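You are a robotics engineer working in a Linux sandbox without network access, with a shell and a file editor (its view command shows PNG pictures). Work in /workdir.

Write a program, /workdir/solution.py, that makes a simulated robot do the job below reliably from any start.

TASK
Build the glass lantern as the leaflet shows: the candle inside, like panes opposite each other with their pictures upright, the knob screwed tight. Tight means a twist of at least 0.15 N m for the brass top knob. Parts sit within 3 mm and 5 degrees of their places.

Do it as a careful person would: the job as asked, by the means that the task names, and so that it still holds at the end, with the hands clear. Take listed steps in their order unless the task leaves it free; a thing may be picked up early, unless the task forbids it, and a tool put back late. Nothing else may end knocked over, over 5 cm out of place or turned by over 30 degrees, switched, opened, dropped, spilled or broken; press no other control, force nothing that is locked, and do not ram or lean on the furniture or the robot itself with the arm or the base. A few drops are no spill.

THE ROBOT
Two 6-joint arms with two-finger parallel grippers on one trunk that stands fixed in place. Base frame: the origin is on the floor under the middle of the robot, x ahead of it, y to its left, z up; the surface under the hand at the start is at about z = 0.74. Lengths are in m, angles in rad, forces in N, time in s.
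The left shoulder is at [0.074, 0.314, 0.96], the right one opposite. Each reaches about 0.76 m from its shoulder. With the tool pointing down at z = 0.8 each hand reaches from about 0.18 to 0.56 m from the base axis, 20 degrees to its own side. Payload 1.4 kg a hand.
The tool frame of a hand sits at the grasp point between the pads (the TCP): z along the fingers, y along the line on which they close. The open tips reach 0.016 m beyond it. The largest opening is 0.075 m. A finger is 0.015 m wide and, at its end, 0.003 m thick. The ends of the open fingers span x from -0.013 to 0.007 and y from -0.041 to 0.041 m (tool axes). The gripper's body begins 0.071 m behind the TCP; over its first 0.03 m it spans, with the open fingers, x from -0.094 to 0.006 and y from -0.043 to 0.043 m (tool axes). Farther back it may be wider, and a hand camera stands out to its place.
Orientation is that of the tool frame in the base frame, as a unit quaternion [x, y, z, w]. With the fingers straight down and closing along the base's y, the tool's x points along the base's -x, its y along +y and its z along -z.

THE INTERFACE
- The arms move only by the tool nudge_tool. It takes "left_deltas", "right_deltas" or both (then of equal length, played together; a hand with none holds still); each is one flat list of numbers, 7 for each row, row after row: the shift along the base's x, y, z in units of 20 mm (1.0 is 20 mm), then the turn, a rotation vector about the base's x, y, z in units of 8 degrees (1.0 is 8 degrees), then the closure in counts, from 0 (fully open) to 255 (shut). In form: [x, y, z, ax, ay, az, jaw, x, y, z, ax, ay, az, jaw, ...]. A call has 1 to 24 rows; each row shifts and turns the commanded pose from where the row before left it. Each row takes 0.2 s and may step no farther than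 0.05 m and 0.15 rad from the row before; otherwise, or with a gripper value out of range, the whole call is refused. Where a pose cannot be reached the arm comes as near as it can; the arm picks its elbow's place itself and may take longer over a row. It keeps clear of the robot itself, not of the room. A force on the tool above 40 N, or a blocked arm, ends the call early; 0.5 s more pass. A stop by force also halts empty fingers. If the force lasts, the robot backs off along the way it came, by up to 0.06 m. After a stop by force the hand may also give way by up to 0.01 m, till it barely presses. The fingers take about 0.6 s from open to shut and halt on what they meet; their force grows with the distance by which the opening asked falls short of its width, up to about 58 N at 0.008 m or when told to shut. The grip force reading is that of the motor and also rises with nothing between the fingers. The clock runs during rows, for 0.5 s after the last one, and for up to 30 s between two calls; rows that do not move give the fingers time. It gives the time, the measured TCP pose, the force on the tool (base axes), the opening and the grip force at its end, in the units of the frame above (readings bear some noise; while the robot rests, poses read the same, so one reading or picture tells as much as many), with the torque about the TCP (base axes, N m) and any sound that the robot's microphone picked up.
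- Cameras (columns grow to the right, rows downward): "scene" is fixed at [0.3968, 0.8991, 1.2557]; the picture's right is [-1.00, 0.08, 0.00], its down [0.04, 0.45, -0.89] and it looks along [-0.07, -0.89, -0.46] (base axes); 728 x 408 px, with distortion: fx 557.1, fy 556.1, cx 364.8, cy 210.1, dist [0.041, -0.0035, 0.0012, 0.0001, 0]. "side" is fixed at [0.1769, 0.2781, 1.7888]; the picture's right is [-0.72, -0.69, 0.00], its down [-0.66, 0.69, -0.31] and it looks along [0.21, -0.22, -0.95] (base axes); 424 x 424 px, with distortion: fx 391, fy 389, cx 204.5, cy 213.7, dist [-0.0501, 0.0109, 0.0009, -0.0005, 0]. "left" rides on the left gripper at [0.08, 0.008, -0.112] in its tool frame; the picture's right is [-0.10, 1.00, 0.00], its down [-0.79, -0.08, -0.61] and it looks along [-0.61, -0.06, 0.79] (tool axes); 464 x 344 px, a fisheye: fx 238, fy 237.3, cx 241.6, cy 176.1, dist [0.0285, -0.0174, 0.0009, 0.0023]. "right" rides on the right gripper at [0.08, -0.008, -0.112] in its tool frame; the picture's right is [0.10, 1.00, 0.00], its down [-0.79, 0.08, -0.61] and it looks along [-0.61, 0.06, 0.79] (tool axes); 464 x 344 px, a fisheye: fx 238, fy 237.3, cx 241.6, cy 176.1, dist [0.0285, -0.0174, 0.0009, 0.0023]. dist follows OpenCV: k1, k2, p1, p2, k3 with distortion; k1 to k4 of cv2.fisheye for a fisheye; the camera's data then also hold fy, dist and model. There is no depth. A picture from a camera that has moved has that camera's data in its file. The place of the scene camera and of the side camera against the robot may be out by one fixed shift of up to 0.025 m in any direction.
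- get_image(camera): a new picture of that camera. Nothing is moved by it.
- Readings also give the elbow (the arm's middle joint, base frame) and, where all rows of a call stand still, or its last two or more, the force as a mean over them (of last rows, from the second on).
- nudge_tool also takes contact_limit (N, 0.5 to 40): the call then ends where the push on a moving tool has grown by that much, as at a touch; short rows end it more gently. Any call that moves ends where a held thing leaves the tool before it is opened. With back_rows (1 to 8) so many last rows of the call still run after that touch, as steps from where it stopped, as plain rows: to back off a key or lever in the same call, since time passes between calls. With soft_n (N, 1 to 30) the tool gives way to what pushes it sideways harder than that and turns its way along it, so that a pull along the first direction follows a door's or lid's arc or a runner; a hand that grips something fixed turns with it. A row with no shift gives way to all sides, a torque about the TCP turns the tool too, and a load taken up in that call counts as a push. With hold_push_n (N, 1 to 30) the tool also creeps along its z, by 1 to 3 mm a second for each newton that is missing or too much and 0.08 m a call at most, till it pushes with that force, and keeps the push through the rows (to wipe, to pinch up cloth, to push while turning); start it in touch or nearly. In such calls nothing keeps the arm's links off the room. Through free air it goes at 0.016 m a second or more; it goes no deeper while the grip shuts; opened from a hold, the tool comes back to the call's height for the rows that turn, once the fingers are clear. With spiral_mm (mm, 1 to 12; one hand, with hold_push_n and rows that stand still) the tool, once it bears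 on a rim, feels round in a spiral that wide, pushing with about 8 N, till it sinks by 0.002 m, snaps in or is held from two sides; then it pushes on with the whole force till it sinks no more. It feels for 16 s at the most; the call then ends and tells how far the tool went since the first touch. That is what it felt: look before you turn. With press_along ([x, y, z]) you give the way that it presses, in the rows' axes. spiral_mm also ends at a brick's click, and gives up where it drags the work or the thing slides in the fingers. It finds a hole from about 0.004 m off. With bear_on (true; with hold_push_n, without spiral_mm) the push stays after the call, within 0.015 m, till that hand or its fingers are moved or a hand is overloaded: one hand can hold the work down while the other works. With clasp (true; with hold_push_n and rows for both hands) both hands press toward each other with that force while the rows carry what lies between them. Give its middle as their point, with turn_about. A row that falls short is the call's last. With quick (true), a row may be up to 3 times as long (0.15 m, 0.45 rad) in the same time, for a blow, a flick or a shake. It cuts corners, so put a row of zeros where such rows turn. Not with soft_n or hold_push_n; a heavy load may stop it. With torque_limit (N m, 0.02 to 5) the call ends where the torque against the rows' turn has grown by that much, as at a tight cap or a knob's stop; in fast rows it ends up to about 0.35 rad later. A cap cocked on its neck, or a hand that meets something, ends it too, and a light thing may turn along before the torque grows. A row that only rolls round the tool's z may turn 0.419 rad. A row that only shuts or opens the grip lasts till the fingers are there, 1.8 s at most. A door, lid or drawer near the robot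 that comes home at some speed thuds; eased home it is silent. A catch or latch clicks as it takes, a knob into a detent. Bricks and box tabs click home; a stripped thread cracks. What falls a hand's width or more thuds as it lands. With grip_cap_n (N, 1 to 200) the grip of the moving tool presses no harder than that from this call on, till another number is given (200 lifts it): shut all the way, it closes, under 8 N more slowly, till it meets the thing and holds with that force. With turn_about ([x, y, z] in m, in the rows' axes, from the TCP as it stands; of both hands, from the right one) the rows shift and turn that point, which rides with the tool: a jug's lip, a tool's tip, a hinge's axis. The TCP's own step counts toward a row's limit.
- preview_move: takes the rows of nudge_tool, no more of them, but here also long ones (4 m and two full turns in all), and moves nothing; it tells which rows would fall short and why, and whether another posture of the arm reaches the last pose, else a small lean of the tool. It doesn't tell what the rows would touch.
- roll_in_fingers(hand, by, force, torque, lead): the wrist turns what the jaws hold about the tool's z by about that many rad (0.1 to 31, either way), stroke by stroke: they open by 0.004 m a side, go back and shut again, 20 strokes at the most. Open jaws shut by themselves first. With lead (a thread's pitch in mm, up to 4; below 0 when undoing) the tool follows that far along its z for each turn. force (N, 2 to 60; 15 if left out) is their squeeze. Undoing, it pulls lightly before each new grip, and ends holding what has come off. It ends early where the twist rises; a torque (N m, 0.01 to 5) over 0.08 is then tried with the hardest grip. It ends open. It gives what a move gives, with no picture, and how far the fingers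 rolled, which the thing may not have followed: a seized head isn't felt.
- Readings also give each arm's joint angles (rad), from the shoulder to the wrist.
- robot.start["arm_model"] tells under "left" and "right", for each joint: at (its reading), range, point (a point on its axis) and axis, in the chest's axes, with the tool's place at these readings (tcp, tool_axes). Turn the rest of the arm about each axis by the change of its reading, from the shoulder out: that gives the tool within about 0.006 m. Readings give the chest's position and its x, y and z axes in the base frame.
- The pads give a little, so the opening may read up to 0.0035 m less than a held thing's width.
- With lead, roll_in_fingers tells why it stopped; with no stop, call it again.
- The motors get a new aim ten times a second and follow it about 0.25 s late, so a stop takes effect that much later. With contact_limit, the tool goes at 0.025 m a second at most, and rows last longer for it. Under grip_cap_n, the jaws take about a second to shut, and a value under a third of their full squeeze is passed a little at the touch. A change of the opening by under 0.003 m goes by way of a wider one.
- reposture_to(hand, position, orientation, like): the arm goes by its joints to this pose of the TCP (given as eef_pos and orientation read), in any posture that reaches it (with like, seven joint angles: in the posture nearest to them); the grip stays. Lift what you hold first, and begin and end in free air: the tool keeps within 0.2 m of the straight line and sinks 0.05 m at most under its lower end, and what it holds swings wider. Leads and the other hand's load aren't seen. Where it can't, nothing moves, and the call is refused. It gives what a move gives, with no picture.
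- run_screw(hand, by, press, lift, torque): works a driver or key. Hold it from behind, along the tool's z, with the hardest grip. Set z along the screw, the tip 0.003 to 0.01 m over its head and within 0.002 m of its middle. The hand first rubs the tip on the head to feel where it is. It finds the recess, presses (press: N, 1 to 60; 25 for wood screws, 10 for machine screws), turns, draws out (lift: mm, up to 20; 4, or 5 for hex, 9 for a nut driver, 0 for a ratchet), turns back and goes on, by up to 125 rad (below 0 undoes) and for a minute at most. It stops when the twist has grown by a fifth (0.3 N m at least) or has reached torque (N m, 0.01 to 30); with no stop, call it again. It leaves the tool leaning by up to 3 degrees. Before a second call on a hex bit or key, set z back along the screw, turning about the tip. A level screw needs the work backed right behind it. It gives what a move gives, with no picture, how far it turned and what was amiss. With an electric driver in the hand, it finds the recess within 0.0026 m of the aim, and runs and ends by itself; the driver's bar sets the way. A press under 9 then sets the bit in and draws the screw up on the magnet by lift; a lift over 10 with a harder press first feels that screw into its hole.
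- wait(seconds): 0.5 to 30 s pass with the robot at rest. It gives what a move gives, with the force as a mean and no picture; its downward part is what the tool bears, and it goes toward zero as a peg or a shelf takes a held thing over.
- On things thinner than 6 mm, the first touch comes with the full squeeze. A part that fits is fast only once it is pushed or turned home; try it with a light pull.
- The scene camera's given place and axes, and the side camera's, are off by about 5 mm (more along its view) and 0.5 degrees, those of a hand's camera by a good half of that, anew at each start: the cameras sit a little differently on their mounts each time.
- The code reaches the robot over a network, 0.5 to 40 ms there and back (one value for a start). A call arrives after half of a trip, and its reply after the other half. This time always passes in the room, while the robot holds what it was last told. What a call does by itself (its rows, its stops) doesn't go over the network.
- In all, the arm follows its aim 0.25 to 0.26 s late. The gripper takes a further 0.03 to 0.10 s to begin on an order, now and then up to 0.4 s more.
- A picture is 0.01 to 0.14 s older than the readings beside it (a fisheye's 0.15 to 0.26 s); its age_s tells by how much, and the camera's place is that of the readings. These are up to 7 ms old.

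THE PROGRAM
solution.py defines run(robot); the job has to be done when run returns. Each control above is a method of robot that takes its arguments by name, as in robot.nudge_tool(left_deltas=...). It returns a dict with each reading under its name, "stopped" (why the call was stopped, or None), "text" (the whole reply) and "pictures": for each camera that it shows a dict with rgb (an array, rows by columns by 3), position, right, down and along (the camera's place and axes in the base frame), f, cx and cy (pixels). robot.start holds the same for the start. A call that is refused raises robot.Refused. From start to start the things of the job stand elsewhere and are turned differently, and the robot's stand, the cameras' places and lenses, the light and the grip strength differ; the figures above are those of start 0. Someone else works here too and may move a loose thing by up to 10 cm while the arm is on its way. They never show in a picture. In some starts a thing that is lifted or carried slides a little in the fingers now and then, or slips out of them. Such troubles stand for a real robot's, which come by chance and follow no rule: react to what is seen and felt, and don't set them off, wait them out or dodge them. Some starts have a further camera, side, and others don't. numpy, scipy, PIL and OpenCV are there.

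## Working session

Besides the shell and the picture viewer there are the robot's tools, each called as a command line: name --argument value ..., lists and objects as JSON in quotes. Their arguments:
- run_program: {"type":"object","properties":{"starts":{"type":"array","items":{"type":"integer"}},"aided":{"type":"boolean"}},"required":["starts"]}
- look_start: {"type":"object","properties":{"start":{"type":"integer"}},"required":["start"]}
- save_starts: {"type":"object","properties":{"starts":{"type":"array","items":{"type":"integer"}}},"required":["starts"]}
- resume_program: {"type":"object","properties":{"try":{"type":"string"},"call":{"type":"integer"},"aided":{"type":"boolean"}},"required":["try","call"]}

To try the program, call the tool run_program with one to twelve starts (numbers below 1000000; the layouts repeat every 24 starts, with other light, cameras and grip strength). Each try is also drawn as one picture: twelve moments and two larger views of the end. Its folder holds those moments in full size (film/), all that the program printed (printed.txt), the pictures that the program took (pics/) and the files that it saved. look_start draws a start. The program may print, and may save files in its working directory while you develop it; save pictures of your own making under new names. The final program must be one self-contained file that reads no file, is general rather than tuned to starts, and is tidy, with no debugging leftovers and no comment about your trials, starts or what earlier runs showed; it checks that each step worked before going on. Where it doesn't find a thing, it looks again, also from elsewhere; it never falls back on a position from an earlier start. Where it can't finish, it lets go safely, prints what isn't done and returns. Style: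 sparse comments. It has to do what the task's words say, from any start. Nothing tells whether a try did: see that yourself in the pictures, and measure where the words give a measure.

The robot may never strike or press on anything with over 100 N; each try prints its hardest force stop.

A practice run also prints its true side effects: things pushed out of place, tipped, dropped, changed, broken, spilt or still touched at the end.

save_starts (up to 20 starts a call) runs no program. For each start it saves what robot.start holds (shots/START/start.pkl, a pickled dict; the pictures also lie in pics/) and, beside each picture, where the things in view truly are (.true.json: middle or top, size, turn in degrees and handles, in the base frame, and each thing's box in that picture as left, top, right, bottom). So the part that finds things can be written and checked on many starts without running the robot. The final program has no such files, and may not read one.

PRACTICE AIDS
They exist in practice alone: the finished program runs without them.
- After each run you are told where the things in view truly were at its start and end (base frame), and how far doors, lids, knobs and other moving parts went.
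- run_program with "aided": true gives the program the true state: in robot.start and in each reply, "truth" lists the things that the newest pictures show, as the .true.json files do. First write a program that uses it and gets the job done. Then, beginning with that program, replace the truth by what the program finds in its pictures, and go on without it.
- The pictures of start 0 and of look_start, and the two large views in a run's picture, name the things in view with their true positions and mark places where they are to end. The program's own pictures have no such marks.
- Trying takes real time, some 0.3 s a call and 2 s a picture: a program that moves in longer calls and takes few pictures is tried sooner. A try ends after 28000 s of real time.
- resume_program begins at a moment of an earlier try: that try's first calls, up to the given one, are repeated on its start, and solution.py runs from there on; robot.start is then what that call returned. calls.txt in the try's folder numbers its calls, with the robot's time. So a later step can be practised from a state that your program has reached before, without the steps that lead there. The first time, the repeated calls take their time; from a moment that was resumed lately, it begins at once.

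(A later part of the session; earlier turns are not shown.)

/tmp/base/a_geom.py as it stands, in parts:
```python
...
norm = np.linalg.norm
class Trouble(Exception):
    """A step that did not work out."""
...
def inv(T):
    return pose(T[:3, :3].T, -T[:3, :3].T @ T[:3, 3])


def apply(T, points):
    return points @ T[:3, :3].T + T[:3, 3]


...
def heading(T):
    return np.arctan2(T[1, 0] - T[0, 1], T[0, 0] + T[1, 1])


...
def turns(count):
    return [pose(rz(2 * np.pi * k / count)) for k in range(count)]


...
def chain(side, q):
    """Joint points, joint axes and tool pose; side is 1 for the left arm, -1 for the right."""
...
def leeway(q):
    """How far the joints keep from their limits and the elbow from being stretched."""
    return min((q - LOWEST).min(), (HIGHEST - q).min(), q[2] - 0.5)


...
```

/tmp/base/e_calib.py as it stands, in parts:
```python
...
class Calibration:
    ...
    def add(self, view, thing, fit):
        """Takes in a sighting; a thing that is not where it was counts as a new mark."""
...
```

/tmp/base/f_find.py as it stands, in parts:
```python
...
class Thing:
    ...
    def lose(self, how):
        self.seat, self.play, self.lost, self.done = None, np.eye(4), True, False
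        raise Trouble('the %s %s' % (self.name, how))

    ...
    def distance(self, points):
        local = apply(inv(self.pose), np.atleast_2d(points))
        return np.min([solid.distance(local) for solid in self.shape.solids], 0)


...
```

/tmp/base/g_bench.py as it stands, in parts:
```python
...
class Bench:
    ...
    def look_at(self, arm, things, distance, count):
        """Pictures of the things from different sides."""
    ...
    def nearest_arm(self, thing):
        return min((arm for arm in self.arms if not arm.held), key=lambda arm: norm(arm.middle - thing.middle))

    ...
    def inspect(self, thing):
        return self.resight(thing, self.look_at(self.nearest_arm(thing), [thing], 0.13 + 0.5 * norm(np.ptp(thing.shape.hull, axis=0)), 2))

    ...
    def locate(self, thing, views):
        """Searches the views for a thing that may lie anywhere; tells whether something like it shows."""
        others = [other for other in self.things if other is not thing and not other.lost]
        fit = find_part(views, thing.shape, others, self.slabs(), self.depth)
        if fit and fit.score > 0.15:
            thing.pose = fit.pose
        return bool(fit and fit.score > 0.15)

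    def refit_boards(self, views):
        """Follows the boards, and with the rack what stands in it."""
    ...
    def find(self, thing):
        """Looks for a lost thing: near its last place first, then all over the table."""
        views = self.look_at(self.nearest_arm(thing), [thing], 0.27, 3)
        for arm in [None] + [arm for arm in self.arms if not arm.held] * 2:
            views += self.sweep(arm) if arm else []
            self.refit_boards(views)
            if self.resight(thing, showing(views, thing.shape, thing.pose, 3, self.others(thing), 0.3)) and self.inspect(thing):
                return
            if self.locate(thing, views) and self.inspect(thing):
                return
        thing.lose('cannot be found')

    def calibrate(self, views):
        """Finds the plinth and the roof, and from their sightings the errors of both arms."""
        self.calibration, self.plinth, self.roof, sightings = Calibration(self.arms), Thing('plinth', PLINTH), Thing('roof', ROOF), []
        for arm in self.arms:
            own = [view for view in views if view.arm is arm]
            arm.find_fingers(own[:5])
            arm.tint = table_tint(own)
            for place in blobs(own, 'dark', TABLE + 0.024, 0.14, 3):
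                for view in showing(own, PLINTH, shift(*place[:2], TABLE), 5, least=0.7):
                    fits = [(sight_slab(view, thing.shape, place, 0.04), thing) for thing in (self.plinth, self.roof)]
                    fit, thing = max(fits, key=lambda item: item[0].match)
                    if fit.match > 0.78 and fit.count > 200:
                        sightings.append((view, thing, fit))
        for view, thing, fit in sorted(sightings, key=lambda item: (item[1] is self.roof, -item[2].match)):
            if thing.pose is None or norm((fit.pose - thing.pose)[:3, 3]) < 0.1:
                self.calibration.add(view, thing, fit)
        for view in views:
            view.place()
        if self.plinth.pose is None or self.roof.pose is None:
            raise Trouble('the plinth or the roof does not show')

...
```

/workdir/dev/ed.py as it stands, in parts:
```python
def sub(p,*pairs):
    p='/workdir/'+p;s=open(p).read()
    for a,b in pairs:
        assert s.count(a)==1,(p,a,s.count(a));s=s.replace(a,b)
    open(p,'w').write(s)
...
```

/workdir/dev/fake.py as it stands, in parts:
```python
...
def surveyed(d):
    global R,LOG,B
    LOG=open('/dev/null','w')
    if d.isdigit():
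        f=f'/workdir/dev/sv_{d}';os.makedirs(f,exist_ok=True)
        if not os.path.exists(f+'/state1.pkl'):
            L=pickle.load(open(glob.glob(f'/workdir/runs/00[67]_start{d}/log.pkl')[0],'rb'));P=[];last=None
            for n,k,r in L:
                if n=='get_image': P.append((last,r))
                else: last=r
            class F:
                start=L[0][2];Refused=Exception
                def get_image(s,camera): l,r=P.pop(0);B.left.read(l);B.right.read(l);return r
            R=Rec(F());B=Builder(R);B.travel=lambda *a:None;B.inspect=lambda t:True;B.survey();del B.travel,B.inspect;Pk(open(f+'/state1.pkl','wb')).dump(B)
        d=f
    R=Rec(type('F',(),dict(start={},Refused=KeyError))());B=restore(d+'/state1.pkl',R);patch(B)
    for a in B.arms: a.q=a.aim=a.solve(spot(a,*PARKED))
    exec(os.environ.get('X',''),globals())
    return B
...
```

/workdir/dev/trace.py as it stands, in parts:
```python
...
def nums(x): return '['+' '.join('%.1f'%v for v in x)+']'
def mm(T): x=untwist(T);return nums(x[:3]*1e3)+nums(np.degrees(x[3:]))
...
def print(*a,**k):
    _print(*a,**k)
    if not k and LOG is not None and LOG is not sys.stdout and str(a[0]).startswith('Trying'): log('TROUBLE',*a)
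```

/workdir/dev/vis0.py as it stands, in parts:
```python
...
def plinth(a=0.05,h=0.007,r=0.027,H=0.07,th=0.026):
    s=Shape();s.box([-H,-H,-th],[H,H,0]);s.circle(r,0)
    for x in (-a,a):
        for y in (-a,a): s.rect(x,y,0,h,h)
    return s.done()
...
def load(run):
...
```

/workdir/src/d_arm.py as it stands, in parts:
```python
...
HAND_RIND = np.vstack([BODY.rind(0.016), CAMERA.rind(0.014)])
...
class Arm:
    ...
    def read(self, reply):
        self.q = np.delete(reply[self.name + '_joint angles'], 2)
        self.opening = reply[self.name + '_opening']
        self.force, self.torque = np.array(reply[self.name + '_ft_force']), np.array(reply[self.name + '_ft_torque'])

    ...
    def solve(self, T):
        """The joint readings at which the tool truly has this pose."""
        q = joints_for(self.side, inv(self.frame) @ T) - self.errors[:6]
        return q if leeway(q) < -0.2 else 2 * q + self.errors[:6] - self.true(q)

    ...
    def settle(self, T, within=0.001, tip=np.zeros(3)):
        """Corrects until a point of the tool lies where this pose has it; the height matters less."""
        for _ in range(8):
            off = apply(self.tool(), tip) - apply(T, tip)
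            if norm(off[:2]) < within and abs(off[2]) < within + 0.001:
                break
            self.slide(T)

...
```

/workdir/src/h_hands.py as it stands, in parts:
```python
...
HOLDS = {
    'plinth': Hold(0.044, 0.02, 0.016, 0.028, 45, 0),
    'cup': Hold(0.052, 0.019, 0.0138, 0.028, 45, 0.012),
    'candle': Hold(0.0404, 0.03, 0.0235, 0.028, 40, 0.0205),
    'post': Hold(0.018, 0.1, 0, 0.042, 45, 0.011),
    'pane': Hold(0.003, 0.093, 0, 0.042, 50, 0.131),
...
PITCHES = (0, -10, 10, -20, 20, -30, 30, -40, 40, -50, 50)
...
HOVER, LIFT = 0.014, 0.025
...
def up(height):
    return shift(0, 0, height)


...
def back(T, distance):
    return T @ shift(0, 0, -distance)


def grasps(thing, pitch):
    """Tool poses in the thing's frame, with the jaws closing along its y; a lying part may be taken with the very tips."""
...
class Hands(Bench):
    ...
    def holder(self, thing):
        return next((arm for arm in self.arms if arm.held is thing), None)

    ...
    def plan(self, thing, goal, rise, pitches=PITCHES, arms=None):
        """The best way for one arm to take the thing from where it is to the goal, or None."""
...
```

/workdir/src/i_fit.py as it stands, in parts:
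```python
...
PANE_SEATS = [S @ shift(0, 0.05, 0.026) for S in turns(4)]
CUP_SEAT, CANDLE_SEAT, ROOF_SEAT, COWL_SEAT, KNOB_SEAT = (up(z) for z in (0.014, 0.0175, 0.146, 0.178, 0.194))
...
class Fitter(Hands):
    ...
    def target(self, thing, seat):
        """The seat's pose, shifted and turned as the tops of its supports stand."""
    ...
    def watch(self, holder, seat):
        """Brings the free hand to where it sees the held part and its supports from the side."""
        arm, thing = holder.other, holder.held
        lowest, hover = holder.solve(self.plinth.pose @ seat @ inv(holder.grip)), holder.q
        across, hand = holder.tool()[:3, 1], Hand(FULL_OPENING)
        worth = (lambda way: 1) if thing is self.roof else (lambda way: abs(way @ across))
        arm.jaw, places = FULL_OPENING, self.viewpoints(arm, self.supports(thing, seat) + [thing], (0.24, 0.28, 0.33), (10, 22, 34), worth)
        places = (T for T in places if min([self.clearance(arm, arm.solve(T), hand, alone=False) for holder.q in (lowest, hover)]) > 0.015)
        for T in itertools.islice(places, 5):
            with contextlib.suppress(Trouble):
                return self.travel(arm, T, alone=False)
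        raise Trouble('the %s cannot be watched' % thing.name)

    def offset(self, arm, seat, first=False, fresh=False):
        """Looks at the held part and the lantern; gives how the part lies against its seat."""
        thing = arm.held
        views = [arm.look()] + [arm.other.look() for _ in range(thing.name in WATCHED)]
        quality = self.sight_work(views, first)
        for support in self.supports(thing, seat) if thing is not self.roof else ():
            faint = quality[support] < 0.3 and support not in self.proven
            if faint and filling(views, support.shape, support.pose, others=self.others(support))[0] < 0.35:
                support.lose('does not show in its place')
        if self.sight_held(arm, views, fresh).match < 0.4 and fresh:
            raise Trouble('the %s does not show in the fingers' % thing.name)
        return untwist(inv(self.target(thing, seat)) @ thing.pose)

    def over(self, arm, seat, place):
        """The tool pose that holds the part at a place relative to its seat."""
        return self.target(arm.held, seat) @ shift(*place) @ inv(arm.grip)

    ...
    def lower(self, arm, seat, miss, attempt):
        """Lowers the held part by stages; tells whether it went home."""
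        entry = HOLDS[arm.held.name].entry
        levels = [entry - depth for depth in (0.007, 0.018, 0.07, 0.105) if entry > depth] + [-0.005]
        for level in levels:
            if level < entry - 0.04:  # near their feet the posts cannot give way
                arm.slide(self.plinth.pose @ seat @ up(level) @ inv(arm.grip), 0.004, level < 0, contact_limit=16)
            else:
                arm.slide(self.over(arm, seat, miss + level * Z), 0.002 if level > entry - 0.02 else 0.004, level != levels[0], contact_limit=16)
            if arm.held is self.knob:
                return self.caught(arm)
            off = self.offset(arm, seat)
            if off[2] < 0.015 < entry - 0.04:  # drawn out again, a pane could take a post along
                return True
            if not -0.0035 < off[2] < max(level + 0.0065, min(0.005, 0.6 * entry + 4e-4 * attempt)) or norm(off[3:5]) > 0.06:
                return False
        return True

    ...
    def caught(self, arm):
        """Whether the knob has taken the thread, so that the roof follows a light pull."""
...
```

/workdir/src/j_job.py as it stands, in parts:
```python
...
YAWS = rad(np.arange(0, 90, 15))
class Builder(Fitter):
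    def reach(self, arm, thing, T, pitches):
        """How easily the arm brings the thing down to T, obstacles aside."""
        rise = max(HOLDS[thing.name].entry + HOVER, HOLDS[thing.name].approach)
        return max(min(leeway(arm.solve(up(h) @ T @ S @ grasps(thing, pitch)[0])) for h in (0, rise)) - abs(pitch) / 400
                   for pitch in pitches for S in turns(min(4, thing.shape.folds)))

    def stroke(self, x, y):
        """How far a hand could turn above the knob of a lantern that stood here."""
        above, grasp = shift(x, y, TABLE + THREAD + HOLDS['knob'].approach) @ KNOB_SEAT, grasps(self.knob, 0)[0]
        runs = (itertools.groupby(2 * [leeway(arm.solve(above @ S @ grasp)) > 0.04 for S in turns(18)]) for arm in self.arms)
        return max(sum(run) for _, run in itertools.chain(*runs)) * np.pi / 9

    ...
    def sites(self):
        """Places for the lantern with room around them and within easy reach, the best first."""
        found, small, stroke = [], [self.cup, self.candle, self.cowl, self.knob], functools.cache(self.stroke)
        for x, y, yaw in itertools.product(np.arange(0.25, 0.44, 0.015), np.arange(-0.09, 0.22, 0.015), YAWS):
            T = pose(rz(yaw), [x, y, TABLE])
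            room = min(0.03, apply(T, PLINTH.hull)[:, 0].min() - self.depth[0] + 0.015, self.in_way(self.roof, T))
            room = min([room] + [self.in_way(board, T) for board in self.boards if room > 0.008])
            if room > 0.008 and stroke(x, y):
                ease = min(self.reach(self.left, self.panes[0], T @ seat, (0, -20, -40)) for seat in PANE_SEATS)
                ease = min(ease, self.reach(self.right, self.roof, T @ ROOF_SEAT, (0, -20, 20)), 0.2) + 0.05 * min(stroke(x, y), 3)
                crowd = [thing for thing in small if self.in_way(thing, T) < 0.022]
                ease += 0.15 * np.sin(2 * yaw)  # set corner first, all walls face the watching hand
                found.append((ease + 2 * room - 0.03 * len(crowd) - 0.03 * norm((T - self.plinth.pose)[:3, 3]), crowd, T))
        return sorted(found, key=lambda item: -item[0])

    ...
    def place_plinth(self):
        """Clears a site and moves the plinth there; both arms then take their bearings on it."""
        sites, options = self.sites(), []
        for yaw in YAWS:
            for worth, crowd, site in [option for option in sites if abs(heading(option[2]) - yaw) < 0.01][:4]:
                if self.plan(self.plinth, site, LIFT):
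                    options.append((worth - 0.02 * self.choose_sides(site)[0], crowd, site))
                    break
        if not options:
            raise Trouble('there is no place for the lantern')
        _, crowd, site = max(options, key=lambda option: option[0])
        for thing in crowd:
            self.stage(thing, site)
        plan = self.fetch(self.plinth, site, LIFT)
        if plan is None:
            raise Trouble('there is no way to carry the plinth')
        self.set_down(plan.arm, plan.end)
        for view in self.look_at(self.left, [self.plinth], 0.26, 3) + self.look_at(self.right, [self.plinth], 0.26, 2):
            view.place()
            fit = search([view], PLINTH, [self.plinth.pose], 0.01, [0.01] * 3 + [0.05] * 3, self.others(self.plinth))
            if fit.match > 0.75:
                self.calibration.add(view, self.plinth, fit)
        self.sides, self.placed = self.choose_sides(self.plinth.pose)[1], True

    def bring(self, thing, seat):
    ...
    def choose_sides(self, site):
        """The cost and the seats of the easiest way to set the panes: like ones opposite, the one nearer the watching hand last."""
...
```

```bash
cd /workdir; grep -E "sites|set down|STEP 1 " runs/037_start64/log.txt | cut -c1-200; cat > /tmp/t64b.py <<'E'
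import sys;runs=sys.argv[1:];sys.argv=['x']
exec(open('/workdir/dev/fake.py').read())
for r in runs:
    B=surveyed(r);print(r,'rack',mm(B.boards[0].pose),'board',mm(B.boards[1].pose),B.depth)
    sites=B.sites();print(len(sites))
    for yaw in YAWS:
        for worth,crowd,site in [o for o in sites if abs(heading(o[2])-yaw)<.01][:4]:
            t=time.time();print(round(np.degrees(yaw)),nums(site[:2,3]*1e3),'%.2f'%worth,len(crowd),bool(B.plan(B.plinth,site,LIFT)),'%.2f'%B.choose_sides(site)[0],'%.1fs'%(time.time()-t))
E
OMP_NUM_THREADS=1 python /tmp/t64b.py /workdir/runs/037_start64
```

```text
53  sites 262 [('0.47', [], '[280.0 -45.0 740.0][0.0 0.0 75.0]')] 3.7s
73   set down at [280.0 -45.0 740.0]
87 STEP 1 done; resume at call 86 clock 178 cpu 14
/workdir/runs/037_start64 rack [395.7 211.6 738.8][-0.0 -0.4 4.7] board [398.0 -379.3 740.4][0.1 -0.1 -0.1] (np.float64(0.1856673680425757), np.float64(0.6356673680425757))
262
0 [265.0 -30.0] 0.37 0 True 103.61 1.2s
0 [250.0 -15.0] 0.36 0 True 201.71 1.1s
0 [280.0 -45.0] 0.34 0 True 201.83 1.2s
0 [280.0 -30.0] 0.33 0 True 103.06 1.1s
15 [265.0 -30.0] 0.11 0 True 201.83 1.0s
15 [295.0 -15.0] 0.11 0 True 103.55 1.0s
15 [280.0 -15.0] 0.10 0 True 201.40 1.0s
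15 [310.0 -15.0] 0.10 0 True 4.04 0.8s
30 [325.0 -90.0] 0.00 0 True 102.67 0.8s
30 [310.0 -90.0] -0.01 0 True 102.64 0.8s
30 [310.0 -75.0] -0.02 0 True 103.41 0.8s
30 [295.0 -90.0] -0.02 0 True 103.44 0.8s
45 [325.0 -90.0] 0.02 0 True 102.65 0.8s
45 [310.0 -90.0] 0.01 0 True 103.08 0.9s
45 [310.0 -75.0] 0.00 0 True 102.57 0.8s
45 [295.0 -90.0] -0.00 0 True 102.88 1.0s
60 [280.0 -45.0] 0.21 0 True 103.10 0.9s
60 [280.0 -60.0] 0.18 0 True 103.13 0.9s
60 [280.0 -30.0] 0.17 0 True 103.07 1.0s
60 [280.0 -15.0] 0.13 0 True 103.05 1.0s
75 [280.0 -45.0] 0.47 0 True 102.58 0.9s
75 [280.0 -60.0] 0.47 0 True 102.65 0.8s
75 [280.0 -75.0] 0.47 0 True 102.69 0.9s
75 [280.0 -90.0] 0.45 0 True 102.74 0.9s
```

```bash
cd /workdir; sed -n '/^315/,/^352/p' runs/037_start60/log.txt | cut -c1-200; cat > /tmp/t60.py <<'E'
import sys,glob;sys.argv=['x']
exec(open('/workdir/dev/fake.py').read())
def seg(a,b,n=12): return np.linspace(a,b,n)
def parts(side,q):
    P,_,T=chain(side,q)
    return dict(upper=seg(P[1],P[2]),fore=seg(P[2],P[3]),wrist=seg(P[3],P[4]),body=seg(apply(T,np.array([-.044,0,-.166])),apply(T,np.array([-.044,0,-.07]))),fing=seg(apply(T,np.array([-.044,0,-.07])),T[:3,3]),cam=apply(T,np.array([[.085,0,-.12]])))
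best={}
for run in sorted(glob.glob('/workdir/runs/03[5-7]*')):
    V,D,M=pickle.load(open(run+'/trace.pkl','rb'))
    for n,name,k,r in M:
        if 'left_joint angles' not in r: continue
        L,Rr=(parts(s,np.delete(r[a+'_joint angles'],2)) for s,a in((1,'left'),(-1,'right')))
        if norm(L['body'][0]-Rr['body'][0])>.45: continue
        d={(a,b):norm(L[a][:,None]-Rr[b],axis=2).min() for a in L for b in Rr}
        if 'other arm' in r['text']: print(run[-11:],n,[(k,round(v*1e3)) for k,v in sorted(d.items(),key=lambda x:x[1])[:6]])
        elif '037_start60' not in run:
            for k,v in d.items():
                if v<best.get(k,(9,))[0]: best[k]=(v,run[-11:],n)
for k,v in sorted(best.items(),key=lambda x:x[1])[:14]: print(k,v)
E
OMP_NUM_THREADS=1 python /tmp/t60.py
```

```text
037_start60 350 [(('body', 'fing'), 109), (('fing', 'fing'), 109), (('body', 'body'), 125), (('fing', 'body'), 127), (('wrist', 'body'), 144), (('wrist', 'fing'), 144)]
037_start60 367 [(('body', 'fing'), 108), (('fing', 'fing'), 108), (('body', 'body'), 125), (('fing', 'body'), 127), (('wrist', 'body'), 144), (('wrist', 'fing'), 144)]
037_start60 385 [(('body', 'fing'), 109), (('fing', 'fing'), 109), (('body', 'body'), 125), (('fing', 'body'), 128), (('wrist', 'body'), 144), (('wrist', 'fing'), 144)]
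037_start60 411 [(('body', 'fing'), 108), (('fing', 'fing'), 108), (('body', 'body'), 123), (('fing', 'body'), 125), (('wrist', 'body'), 145), (('wrist', 'fing'), 145)]
037_start60 434 [(('body', 'fing'), 109), (('fing', 'fing'), 109), (('body', 'body'), 126), (('fing', 'body'), 128), (('wrist', 'body'), 145), (('wrist', 'fing'), 145)]
037_start60 452 [(('body', 'fing'), 108), (('fing', 'fing'), 108), (('body', 'body'), 123), (('fing', 'body'), 125), (('wrist', 'body'), 144), (('wrist', 'fing'), 144)]
('body', 'fing') (np.float64(0.08737326405584644), '037_start67', 327)
('fing', 'fing') (np.float64(0.08737326405584644), '037_start67', 327)
('fing', 'body') (np.float64(0.11050392253809566), '037_start67', 162)
('cam', 'fing') (np.float64(0.12315946051165443), '037_start58', 403)
('wrist', 'fing') (np.float64(0.12543872551017507), '037_start70', 492)
('body', 'body') (np.float64(0.12550801530363268), '037_start65', 289)
('wrist', 'body') (np.float64(0.13628989074440634), '037_start72', 291)
('cam', 'body') (np.float64(0.137928318022581), '036_start59', 444)
('fing', 'wrist') (np.float64(0.14030703737739175), '037_start67', 168)
('fore', 'fing') (np.float64(0.14124808741741582), '037_start68', 354)
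('fore', 'body') (np.float64(0.14294357693807735), '037_start68', 351)
('body', 'wrist') (np.float64(0.15902351541193277), '037_start67', 168)
('fing', 'cam') (np.float64(0.16043782351773173), '036_start61', 529)
('upper', 'cam') (np.float64(0.16736724988909077), '036_start58', 335)
```

```bash
cd /workdir; for d in runs/03[3-7]*; do echo "$(basename $d) $(grep 'misfit candle' $d/log.txt | tail -1 | cut -c1-140) || $(grep -B1 'misfit candle' $d/log.txt | head -1 | cut -c1-10)"; done | head -60; sed -n '/insert candle/,/STEP 3/p' runs/037_start55/log.txt | cut -c1-170
```

```text
033_start51  || 
034_start52  || 
035_start52  || 
036_start56 148   misfit candle m0.88 n108 [0.8 -0.7 0.6][0.1 0.3 -0.0] true [0.1 -1.0 0.0] t0 || 144   work
036_start57 142   misfit candle m0.88 n54 [-2.1 0.2 1.1][-0.3 -0.0 0.0] true [-1.9 1.0 0.0] t0 || 142   work
036_start58 149   misfit candle m0.88 n108 [1.9 -0.4 0.4][-0.3 0.4 -0.0] true [2.1 -1.1 0.0] t0 || 145   work
036_start59 142   misfit candle m0.93 n54 [0.5 -1.2 -1.2][0.1 -1.6 -0.0] true [2.1 0.1 0.0] t0 || 142   work
036_start60 154   misfit candle m0.96 n54 [0.7 -1.6 0.1][-0.2 -0.9 -0.0] true [1.1 -1.1 0.0] t0 || 154   work
036_start61 151   misfit candle m0.88 n108 [1.5 -1.2 0.3][-0.1 0.4 -0.0] true [-1.0 2.0 0.0] t0 || 145   work
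036_start62 161   misfit candle m0.79 n54 [-0.5 -1.3 0.2][-2.2 0.7 0.0] true [0.1 -2.0 0.0] t0 || 161   work
036_start63 192   misfit candle m0.88 n54 [2.0 -0.1 1.1][0.6 -0.3 -0.0] true [1.1 -2.1 0.0] t0 || 192   work
037_start55 165   misfit candle m0.92 n54 [-0.7 1.3 -0.3][-0.3 -0.9 -0.0] true [-1.9 -1.1 0.0] t0 || 165   work
037_start58 147   misfit candle m0.86 n54 [-0.3 -0.9 0.3][-0.6 -0.3 -0.0] true [-0.9 -1.0 0.0] t0 || 147   work
037_start60 138   misfit candle m0.90 n54 [0.9 -1.6 -0.5][0.5 -1.1 0.0] true [1.1 -2.1 0.0] t0 || 138   work
037_start64 139   misfit candle m0.89 n54 [1.7 1.0 -0.1][0.2 -0.9 0.0] true [-0.9 1.9 0.0] t0 || 139   work
037_start65 155   misfit candle m0.89 n54 [0.1 1.2 0.2][0.6 -0.7 0.0] true [-0.0 0.9 0.0] t0 || 155   work
037_start66 189   misfit candle m0.91 n54 [0.4 -0.5 0.5][-0.6 -0.4 0.0] true [-0.1 -0.8 0.0] t0 || 189   work
037_start67 139   misfit candle m0.96 n54 [1.6 1.2 -0.4][0.2 -1.3 0.0] true [0.0 1.1 0.0] t0 || 139   work
037_start68 142   misfit candle m0.94 n54 [2.3 0.0 -0.7][-0.3 -1.1 0.0] true [1.0 1.1 0.0] t0 || 142   work
037_start69 144   misfit candle m0.91 n108 [2.2 0.8 0.3][-0.4 -0.9 -0.0] true [0.2 1.9 0.0] t0 || 138   work
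037_start70 163   misfit candle m0.88 n54 [1.9 0.8 0.7][-0.1 -0.4 0.0] true [2.0 1.0 0.0] t0 || 163   work
037_start71 155   misfit candle m0.86 n108 [-2.3 -0.4 -0.0][-0.5 0.6 0.0] true [-1.0 -1.0 0.0] t0 || 149   work
037_start72 164   misfit candle m0.92 n54 [1.5 -1.4 -0.3][-0.0 -1.0 0.0] true [-0.9 -1.0 0.0] t0 || 164   work
151  insert candle
151   route 2 0.1s
154   work 92 off[-0.3 -0.6 35.8][0.1 -0.2 -0.0] rel[1.0 1.0 -0.2] t1 m80 n70 g[-2.0 0.1 36.7][-0.2 0.6 -0.0]
156   work 92 off[-0.2 -0.6 26.4][0.1 -0.1 -0.0] rel[0.5 0.3 -0.6] t1 m81 n70 g[-2.0 0.1 36.7][-0.2 0.6 -0.0]
157     slide [-0.6 0.4 13.5][0.2 0.0 0.1] aim z 13.5 F [-1.4  0.3 -1.1]
158   work 93 off[-0.7 -0.5 13.4][0.1 0.0 -0.0] rel[1.4 0.3 -0.5] t1 m85 n48 g[-2.0 0.1 36.7][-0.2 0.6 -0.0]
159     slide [-0.9 1.0 2.4][0.1 0.1 0.0] aim z 2.5 F [0.5 0.1 0.4]
160   work 92 off[-1.0 0.7 2.5][0.1 0.1 -0.0] rel[1.2 0.0 -0.5] t1 m84 n41 g[-2.0 0.1 36.7][-0.2 0.6 -0.0]
161     slide [-0.5 0.3 -0.2][-0.0 0.1 -0.0] aim z -5.0 F [0.5 0.  3.1]
162   work 92 off[-1.2 0.7 0.1][0.1 0.2 -0.0] rel[0.9 0.1 -0.9] t1 m85 n40 g[-2.0 0.1 36.7][-0.2 0.6 -0.0]
162  inserted [-1.2 0.7 0.1][0.1 0.2 -0.0] F [0.5 0.  3.1]
165   work 94 err[1.2 -0.4 -0.4] t0/0
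165   misfit candle m0.92 n54 [-0.7 1.3 -0.3][-0.3 -0.9 -0.0] true [-1.9 -1.1 0.0] t0
165 STEP 3 done; resume at call 164 clock 282 cpu 1
```

```bash
cd /workdir; for d in runs/03[6-7]*; do echo "$(basename $d | cut -c10-) $(sed -n '/insert candle/,/STEP 3/p' $d/log.txt | grep -E ' work .*off' | sed -n '2p;$p' | sed 's/.*off\(\[[^]]*\]\).*rel\(\[[^]]*\]\).*/off\1 rel\2/' | tr '\n' ' ') $(grep 'misfit candle' $d/log.txt | head -1 | cut -d' ' -f7-10 | cut -d']' -f1) $(grep -m1 'pick candle' $d/log.txt | cut -d' ' -f5,9)"; done
```

```text
56 off[-0.8 0.7 25.2] rel[0.8 0.5 -0.8] off[1.2 -0.9 -0.2] rel[0.5 -0.3 -1.2]  n54 [2.5 -0.9 -1.0 left -0
57 off[0.1 0.5 25.9] rel[0.4 -0.5 -1.1] off[-1.1 0.1 -0.4] rel[1.0 0.1 -1.4]  n54 [-2.1 0.2 1.1 left -0
58 off[-0.1 0.3 25.0] rel[-0.2 0.1 1.0] off[1.5 0.2 1.4] rel[-0.9 -0.1 0.4]  n54 [-2.2 0.6 9.0 left -0
59 off[1.1 0.6 23.8] rel[1.1 0.8 -1.2] off[-0.3 -1.3 -0.1] rel[0.9 0.8 -1.1]  n54 [0.5 -1.2 -1.2 right -0
60 off[-1.4 0.3 24.6] rel[-0.1 0.5 -0.4] off[0.5 -1.3 -0.0] rel[0.4 0.3 -0.0]  n54 [0.7 -1.6 0.1 right -0
61 off[0.6 -0.5 26.2] rel[0.0 0.0 0.2] off[2.3 -0.8 0.5] rel[0.1 -0.6 0.4]  n54 [2.7 -0.6 -0.0 right -0
62 off[0.5 -0.7 29.3] rel[3.0 0.7 1.3] off[0.4 -0.1 0.5] rel[2.5 -0.0 -0.5]  n54 [-0.5 -1.3 0.2 right -20
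63 off[0.4 0.9 25.2] rel[-0.6 0.4 0.2] off[1.2 0.5 1.7] rel[-1.2 0.4 0.7]  n54 [2.0 -0.1 1.1 left -0
55 off[-0.2 -0.6 26.4] rel[0.5 0.3 -0.6] off[-1.2 0.7 0.1] rel[0.9 0.1 -0.9]  n54 [-0.7 1.3 -0.3 right -0
58 off[0.7 1.0 26.5] rel[1.1 -0.1 -1.5] off[0.5 -1.0 0.7] rel[0.8 0.3 -1.3]  n54 [-0.3 -0.9 0.3 left -0
60 off[-0.6 0.7 26.2] rel[0.7 0.8 0.2] off[-0.2 -2.0 0.5] rel[0.3 0.1 -0.5]  n54 [0.9 -1.6 -0.5 right -0
64 off[-0.6 -0.4 25.4] rel[-0.6 -0.2 0.4] off[0.4 0.8 1.1] rel[-1.1 -0.5 1.1]  n54 [1.7 1.0 -0.1 right -0
65 off[-0.9 -0.6 25.0] rel[0.5 -0.4 0.0] off[-1.0 0.6 0.9] rel[-0.2 -0.1 -0.1]  n54 [0.1 1.2 0.2 right -0
66 off[-1.2 -0.8 24.2] rel[0.5 0.5 0.2] off[0.1 -0.1 0.7] rel[-0.4 0.4 -0.3]  n54 [0.4 -0.5 0.5 right -0
67 off[-0.7 0.1 26.2] rel[0.4 0.1 -1.8] off[0.8 1.2 -0.8] rel[-0.1 0.4 -1.8]  n54 [1.6 1.2 -0.4 right -0
68 off[-0.3 -0.8 23.9] rel[-0.8 0.0 0.9] off[0.4 -0.0 1.4] rel[-1.0 0.3 1.4]  n54 [2.3 0.0 -0.7 right -0
69 off[-0.0 -0.8 24.8] rel[-0.9 0.1 0.8] off[1.4 1.0 1.3] rel[-1.0 -0.3 0.3]  n54 [3.1 1.3 -0.9 right -0
70 off[0.3 -0.1 26.5] rel[0.3 -0.1 1.5] off[1.1 1.2 1.7] rel[-0.2 -0.6 0.7]  n54 [1.9 0.8 0.7 right -0
71 off[-0.1 2.3 26.9] rel[1.8 -0.0 -0.1] off[0.4 0.3 0.3] rel[1.7 0.1 0.3]  n54 [-2.2 -0.2 1.5 right -20
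72 off[1.1 0.1 26.3] rel[-0.5 0.2 1.3] off[0.7 -1.3 1.1] rel[0.7 0.2 0.1]  n54 [1.5 -1.4 -0.3 right -0
```

```bash
cd /workdir; python - <<'E'
exec(open('/workdir/dev/ed.py').read())
sub('src/j_job.py',('''        """How easily the arm brings the thing down to T, obstacles aside."""
        rise = max(HOLDS[thing.name].entry + HOVER, HOLDS[thing.name].approach)
        return max(min(leeway(arm.solve(up(h) @ T @ S @ grasps(thing, pitch)[0])) for h in (0, rise)) - abs(pitch) / 400
                   for pitch in pitches for S in turns(min(4, thing.shape.folds)))
''','''        """How easily the arm brings the thing down to T, with only the trunk in its way."""
        def ease(tool):
            gap = self.fixtures[0].distance(apply(back(tool, hold.approach), HAND_RIND)).min() - 0.007
            return min(15 * gap, *(leeway(arm.solve(up(h) @ tool)) for h in (0, max(hold.entry + HOVER, hold.approach))))

        hold = HOLDS[thing.name]
        return max(ease(T @ S @ grasps(thing, pitch)[0]) - abs(pitch) / 400 for pitch in pitches for S in turns(thing.shape.folds))
'''),
('''                ease = min(self.reach(self.left, self.panes[0], T @ seat, (0, -20, -40)) for seat in PANE_SEATS)
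                ease = min(ease, self.reach(self.right, self.roof, T @ ROOF_SEAT, (0, -20, 20)), 0.2) + 0.05 * min(stroke(x, y), 3)
''','''                ease = min(self.reach(self.left, self.panes[0], T @ seat, PITCHES[:1] + PITCHES[1:8:2]) for seat in PANE_SEATS)
                ease = min(ease, self.reach(self.right, self.roof, T @ ROOF_SEAT, (0, -20, 20)), 0.2)
                ease += min(0, 10 * ease) + 0.05 * min(stroke(x, y), 3)
'''),
('''        self.sides, self.placed = self.choose_sides(self.plinth.pose)[1], True
''','''        cost, self.sides = self.choose_sides(self.plinth.pose)
        if cost > 50:
            raise Trouble('not all sides of the plinth can be reached')
        self.placed = True
'''))
sub('src/i_fit.py',('''for holder.q in (lowest, hover)]) > 0.015)''','''for holder.q in np.linspace(lowest, hover, 4)]) > 0.015)'''),
('''                support.lose('does not show in its place')
''','''                support.done = False
                raise Trouble('the %s does not show in its place' % support.name)
'''),
('''        entry = HOLDS[arm.held.name].entry
        levels = [entry - depth for depth in (0.007, 0.018, 0.07, 0.105) if entry > depth] + [-0.005]
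''','''        entry, loose = HOLDS[arm.held.name].entry, arm.held is self.candle
        levels = [entry - depth for depth in (0.007, 0.018, 0.07, 0.105) if entry > depth] + [-0.001 if loose else -0.005]
'''),
('''            if arm.held is self.knob:
                return self.caught(arm)
''','''            if arm.held is self.knob:
                return self.caught(arm)
            if loose and level == levels[1] and (inv(self.target(arm.held, seat)) @ arm.held.pose)[2, 3] < 0.008:  # nothing centres it
                arm.settle(self.over(arm, seat, level * Z), 5e-4, arm.grip[:3, 3])
'''))
sub('src/g_bench.py',('''        views = self.look_at(self.nearest_arm(thing), [thing], 0.27, 3)
''','''        views, was = self.look_at(self.nearest_arm(thing), [thing], 0.27, 3), thing.pose
'''),
('''            if self.locate(thing, views) and self.inspect(thing):
                return
''','''            if self.locate(thing, views) and self.inspect(thing):
                return
            thing.pose = was
'''))
E
grep -n "refit_boards" src/*.py
```

```text
src/g_bench.py:200:    def refit_boards(self, views):
src/g_bench.py:216:            self.refit_boards(views)
```

```bash
cd /workdir; python - <<'E'
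exec(open('/workdir/dev/ed.py').read())
sub('src/g_bench.py',('''        views, was = self.look_at(self.nearest_arm(thing), [thing], 0.27, 3), thing.pose
''','''        views = self.look_at(self.nearest_arm(thing), [thing], 0.27, 3)
'''),
('''            self.refit_boards(views)
''','''            self.refit_boards(views)
            was = thing.pose
'''),
('''                    if fit.match > 0.78 and fit.count > 200:
                        sightings.append((view, thing, fit))
        for view, thing, fit in sorted(sightings, key=lambda item: (item[1] is self.roof, -item[2].match)):
            if thing.pose is None or norm((fit.pose - thing.pose)[:3, 3]) < 0.1:
                self.calibration.add(view, thing, fit)
''','''                    if fit.match > 0.65 and fit.count > 200:
                        sightings.append((view, thing, fit))
        for view, thing, fit in sorted(sightings, key=lambda item: (item[1] is self.roof, -item[2].match)):
            near = [other for other in (self.plinth, self.roof) if other.pose is not None and norm((fit.pose - other.pose)[:3, 3]) < 0.1]
            if near == [thing] and fit.match > 0.78 or not near and thing.pose is None:
                self.calibration.add(view, thing, fit)
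'''))
sub('src/j_job.py',('''                if self.plan(self.plinth, site, LIFT):
                    options.append((worth - 0.02 * self.choose_sides(site)[0], crowd, site))
                    break
''','''                if self.plan(self.plinth, site, LIFT) and (cost := self.choose_sides(site)[0]) < 50:
                    options.append((worth - 0.03 * cost, crowd, site))
                    break
'''),('''< 0.01][:4]:''','''< 0.01][:8]:'''))
E
dev/mk.sh 99; ls -d runs/*_start{48,49,50,51,52,53,54,55,56,57,58,59,60,61,62,63,64,65,66,67,68,69,70,71}/state1.pkl | awk -F'[_/]' '{a[$3]=$0} END{for(k in a) print a[k]}' | sort -t_ -k2 | sed 's#/state1.pkl##; s#^#/workdir/#' > /tmp/layouts.txt; wc -l /tmp/layouts.txt; export OMP_NUM_THREADS=1; (head -12 /tmp/layouts.txt | xargs python dev/fake.py > /tmp/f1.txt 2>&1 &) ; tail -n +13 /tmp/layouts.txt | xargs python dev/fake.py > /tmp/f2.txt 2>&1; sleep 20; cat /tmp/f1.txt /tmp/f2.txt
```

```text
24 /tmp/layouts.txt
60 plin:l0/0.6 ->0.33,0.05,15 cup:r0/0.5 cand:r0/0.5 post:l0/0.5 w39/24 post:l0/0.5 w47/31 post:l0/0.6 w54/31 post:l0/0.7 w25/28 pane:l-10/0.9 w34/27 pane:l0/0.8 w6/26 pane:l-10/0.8 w42/26 pane:l-20/1.1 w4/28 roof:r-10/0.7 w23/28 cowl:r10/0.9 knob:r0/0.7 ->0.23,-0.07 knob:l0/0.7 span3.4 20s
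61 plin:r0/0.6 ->0.39,0.03,15 cup:r0/0.5 cand:r0/0.6 post:l0/0.6 w32/24 post:l0/0.6 w57/28 post:l-10/0.7 w46/28 post:l-20/1.0 w40/24 pane:l-10/0.9 w1/28 pane:l-20/1.0 w28/24 pane:l-30/1.3 w11/28 pane:l-10L5/1.4 w34/24 roof:r-30/1.1 w17/28 cowl:r-20/0.9 knob:r0/0.5 ->0.33,-0.13 knob:l0/1.3 span0.7 11s
62 plin:l0/0.5 ->0.33,0.13,30 cup:r0/0.7 cand:r-20/0.8 post:l0/0.6 w21/24 post:l0/0.6 w31/24 post:l0/0.6 w55/28 post:l-10/0.8 w44/28 pane:l-10/0.9 w26/28 pane:l-10/0.9 w3/28 pane:l-10/0.8 w32/24 pane:l-30/1.3 w13/28 roof:r-30/1.0 w28/23 cowl:l-20/0.9 knob:r0/0.5 ->0.28,-0.05 knob:l0/0.7 span3.3 18s
63 cand:l0/0.5 ->0.23,0.01 plin:l0/0.5 ->0.34,0.12,30 cup:r0/0.6 cand:l0/0.5 post:l0/0.5 w19/24 post:l0/0.5 w29/24 post:l0/0.5 w52/28 post:l0/0.6 w41/28 pane:l-10/0.8 w24/28 pane:l0/0.8 w23/28 pane:l-10/0.8 w29/24 pane:l-20/1.0 w15/28 roof:r-20/0.9 w27/31 cowl:r-30/1.2 knob:r0/0.8 ->0.22,0.01 knob:l0/0.7 span3.9 18s
64 plin:r0/0.5 ->0.34,-0.03,0 cup:r0/0.5 cand:r0/0.5 post:l-10/0.8 w28/28 post:l0/0.6 w54/27 post:l-10/0.8 w62/32 post:l-20/0.9 w34/22 pane:l-20/1.0 w32/27 pane:l-20/1.0 w5/28 pane:l-30/1.2 w39/22 pane:l-40/1.4 w2/26 roof:r0/0.6 w22/28 cowl:r-30/1.0 knob:r0/0.9 span1.3 29s
65 plin:l0/0.6 ->0.33,0.11,15 cup:r0/0.6 cand:r0/0.8 post:l0/0.6 w34/24 post:l0/0.6 w30/28 post:l0/0.6 w68/28 post:l-10/0.7 w41/26 pane:l-10/0.9 w20/23 pane:l-10/0.8 w26/28 pane:l-10/0.8 w46/24 pane:l-20/1.1 w1/28 roof:r-20/0.9 w33/24 cowl:l0/0.6 knob:l0/0.7 span3.2 18s
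66 plin:l0/0.5 ->0.34,0.12,30 cup:r0/0.6 cand:r0/0.6 post:l0/0.6 w37/24 post:l0/0.5 w29/24 post:l0/0.6 w52/28 post:l-10/0.7 w41/28 pane:l-10/0.8 w24/28 pane:l0/0.8 w23/28 pane:l-10/0.8 w29/26 pane:l-20/1.1 w15/28 roof:r-20/0.9 w27/31 cowl:r-20/0.9 knob:r0/0.8 ->0.28,-0.03 knob:l0/0.7 span3.4 20s
67 plin:r0/0.5 ->0.34,-0.06,75 cup:r0/0.5 cand:r0/0.5 post:l0/0.6 w24/26 post:l0/0.7 w4/24 post:l-20/0.9 w9/24 post:l-10/0.7 w18/28 pane:l-20/0.9 w24/26 pane:l-20/1.0 w45/28 pane:l-30/1.1 w3/28 pane:l-40/1.4 w32/23 roof:r0/0.5 w73/28 cowl:r0/0.6 knob:r0/0.6 span3.7 14s
68 plin:l0/0.5 ->0.33,0.07,15 cup:r0/0.5 cand:r0/0.5 post:l0/0.5 w32/24 post:l0/0.5 w49/31 post:l0/0.6 w57/28 post:l0/0.7 w23/28 pane:l0/0.8 w28/28 pane:l-10/0.9 w54/24 pane:l-20/1.0 w1/28 pane:l-10/0.8 w44/26 roof:r-10/0.8 w37/28 cowl:r-20/0.8 knob:r10/0.9 ->0.22,-0.03 knob:l0/0.7 span3.5 19s
69 plin:l0/0.5 ->0.33,0.06,75 cup:r-20/0.9 cand:r0/0.5 post:l0/0.5 w25/24 post:l0/0.5 w14/28 post:l0/0.6 w17/26 post:l-10/0.8 w24/28 pane:l0/0.8 w51/28 pane:l-10/0.8 w1/28 pane:l-20/1.1 w45/23 pane:l-10/0.9 w6/28 roof:r-10/0.7 w63/28 cowl:r-20/0.9 knob:r0/0.5 ->0.28,-0.07 knob:l0/0.7 span3.2 22s
70 cand:r0/0.5 ->0.33,-0.11 plin:l0/0.5 ->0.39,0.09,15 cup:l0/0.6 cand:r0/0.6 post:l0/0.6 w36/28 post:l0/0.6 w29/28 post:l-10/0.7 w52/28 post:l-20/1.0 w28/24 pane:l-20/1.0 w32/23 pane:l-10/0.9 w4/26 pane:l-20/1.0 w39/24 pane:l-30L7/1.6 w6/26 roof:r-30/1.0 w24/32 cowl:r-20/1.0 knob:r0/0.6 ->0.32,-0.07 knob:l0/0.9 span1.1 17s
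71 plin:l0/0.5 ->0.37,0.09,30 cup:r10/1.0 cand:r-20/0.9 post:l0/0.6 w22/24 post:l0/0.5 w24/24 post:l0/0.6 w47/28 post:l0/0.7 w36/28 pane:l-10/0.8 w20/28 pane:l0/0.8 w27/28 pane:l-10/0.8 w24/24 pane:l-20/1.2 w20/28 roof:r-20/1.1 w28/28 cowl:r-20/1.0 knob:r0/0.5 ->0.27,-0.01 knob:l0/0.7 span3.4 14s
```

```bash
cd /workdir; cat /tmp/f1.txt; pgrep -fa fake.py; git status 2>/dev/null | head -3
```

```text
48 cup:l0/0.5 ->0.29,-0.07 plin:l0/0.6 ->0.36,0.11,30 cup:l0/0.5 cand:r0/0.6 post:l0/0.6 w17/24 post:l0/0.5 w26/24 post:l0/0.5 w50/28 post:l-10/0.7 w39/28 pane:l-10/0.8 w22/28 pane:l0/0.8 w25/28 pane:l-10/0.8 w26/24 pane:l-20/1.1 w17/31 roof:r-20/0.9 w27/28 cowl:r-30/1.0 knob:l0/0.8 span3.4 15s
49 plin:l0/0.5 ->0.36,0.06,90 cup:r0/0.6 cand:r-10/0.7 post:l-10/0.7 w30/28 post:l0/0.7 w22/28 post:l-10/0.7 w31/28 post:l-30/1.0 w52/22 pane:l-10/0.8 w0/28 pane:l-20/1.1 w28/26 pane:l-20/1.1 w8/28 pane:l-10L7/1.4 w56/24 roof:r-20/0.9 w75/28 cowl:r20/1.0 knob:r0/0.5 ->0.33,-0.09 knob:l0/0.9 span1.4 7s
50 plin:l0/0.5 ->0.36,0.11,0 cup:l0/0.5 cand:r0/0.6 post:l0/0.5 w19/24 post:l0/0.5 w28/26 post:l0/0.7 w55/31 post:l-20/0.9 w28/24 pane:l-10/0.8 w21/26 pane:l0/0.8 w59/26 pane:l-10/0.9 w4/28 pane:l-20L5/1.4 w32/26 roof:r-20/0.9 w69/28 cowl:r-20/0.9 knob:r0/0.6 ->0.32,-0.05 knob:l0/0.7 span3.4 16s
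51 plin:l0/0.5 ->0.33,0.07,15 cup:r0/0.5 cand:r0/0.6 post:l0/0.6 w49/28 post:l0/0.6 w40/24 post:l0/0.6 w49/31 post:l-10/0.7 w39/26 pane:l-10/0.9 w18/23 pane:l-10/0.8 w8/26 pane:l-10/0.8 w44/26 pane:l-20/1.1 w1/28 roof:r-10/0.7 w19/28 cowl:l0/0.7 knob:r60/1.9 ->0.44,-0.24 knob:r-50/2.2 ->0.28,-0.09 knob:l0/0.7 span3.3 65s
52 cup:l0/0.5 ->0.29,-0.01 plin:l0/0.5 ->0.30,0.15,30 cup:l0/0.5 cand:l0/0.6 post:l0/0.6 w25/24 post:l0/0.6 w34/28 post:l0/0.6 w58/28 post:l0/0.7 w48/28 pane:l-10/0.8 w30/28 pane:l-10/0.9 w1/28 pane:l-10/0.8 w36/32 pane:l-20/1.1 w9/26 roof:l-20/1.0 w68/28 cowl:r-30/1.0 knob:r0/0.6 ->0.22,-0.01 knob:l0/0.8 span3.6 22s
53 plin:l0/0.5 ->0.39,0.09,30 cup:l-40/1.2 cand:l40/1.3 post:l0/0.6 w23/24 post:l0/0.5 w23/24 post:l0/0.6 w46/28 post:l-20/0.8 w34/24 pane:l-10/0.9 w0/26 pane:l0/0.8 w29/28 pane:l-10/0.8 w22/24 pane:l-30L5/1.6 w21/28 roof:r-20/0.9 w27/28 cowl:r-30/1.0 knob:r0/0.6 ->0.33,-0.07 knob:l0/0.7 span3.2 17s
54 cup:l0/0.5 ->0.33,-0.07 plin:l0/0.6 ->0.37,0.09,15 cup:l0/0.5 cand:r0/0.6 post:l-10/0.7 w29/24 post:l0/0.6 w34/28 post:l-10/0.7 w45/26 post:l-20/0.9 w35/22 pane:l-20/1.0 w3/23 pane:l-10/0.9 w5/26 pane:l-10/0.9 w40/24 pane:l-20L7/1.6 w4/26 roof:r-20/0.9 w13/28 cowl:r-20/1.2 knob:r-30/1.0 ->0.32,-0.07 knob:l0/0.8 span1.6 18s
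55 plin:r0/0.6 ->0.34,-0.03,0 cup:r0/0.5 cand:r0/0.5 post:l0/0.6 w72/28 post:l-10/0.7 w46/22 post:l-20/0.9 w52/24 post:l-20/0.9 w28/28 pane:l-20/1.0 w23/28 pane:l-30/1.2 w39/23 pane:l-40/1.4 w16/28 pane:l-20L5/1.4 w32/26 roof:r0/0.6 w68/28 cowl:r0/0.6 knob:r10/0.8 ->0.28,-0.17 knob:r0/0.7 span3.3 21s
56 plin:l0/0.5 ->0.36,0.11,30 cup:l0/0.5 cand:l0/0.5 post:l0/0.5 w17/24 post:l0/0.5 w26/24 post:l0/0.5 w50/28 post:l0/0.6 w39/28 pane:l-10/0.8 w22/28 pane:l0/0.7 w25/28 pane:l0/0.7 w26/24 pane:l-10/1.0 w17/28 roof:l-20/0.9 w60/28 cowl:r-20/1.0 knob:l0/0.7 span4.0 17s
57 plin:l0/0.5 ->0.37,0.09,30 cup:l0/0.5 cand:l0/0.5 post:l0/0.6 w22/24 post:l0/0.5 w24/24 post:l0/0.5 w29/28 post:l0/0.6 w36/28 pane:l-10/0.8 w20/28 pane:l0/0.8 w27/28 pane:l-10/0.8 w24/24 pane:l-20/1.1 w20/28 roof:r-20/0.9 w28/26 cowl:r-30/1.0 knob:r0/0.7 ->0.23,0.01 knob:l0/0.7 span3.3 18s
58 plin:l0/0.5 ->0.36,0.12,30 cup:r0/0.6 cand:l0/0.5 post:l0/0.6 w18/24 post:l0/0.5 w27/24 post:l0/0.6 w51/28 post:l-10/0.7 w40/28 pane:l-10/0.8 w23/28 pane:l0/0.8 w24/28 pane:l-10/0.8 w27/26 pane:l-20/1.1 w16/31 roof:r-20/1.0 w25/28 cowl:r-30/1.0 knob:r0/0.8 ->0.28,-0.01 knob:l0/0.7 span3.4 20s
59 plin:l0/0.5 ->0.36,0.11,30 cup:r0/0.6 cand:r0/0.7 post:l0/0.6 w17/24 post:l0/0.6 w26/24 post:l0/0.6 w50/28 post:l-10/0.7 w39/28 pane:l-10/0.8 w22/28 pane:l0/0.8 w25/28 pane:l-10/0.8 w26/24 pane:l-20/1.2 w17/31 roof:r-20/0.9 w27/28 cowl:r-30/1.0 knob:r10/0.9 ->0.28,-0.03 knob:l0/0.7 span3.4 23s
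```

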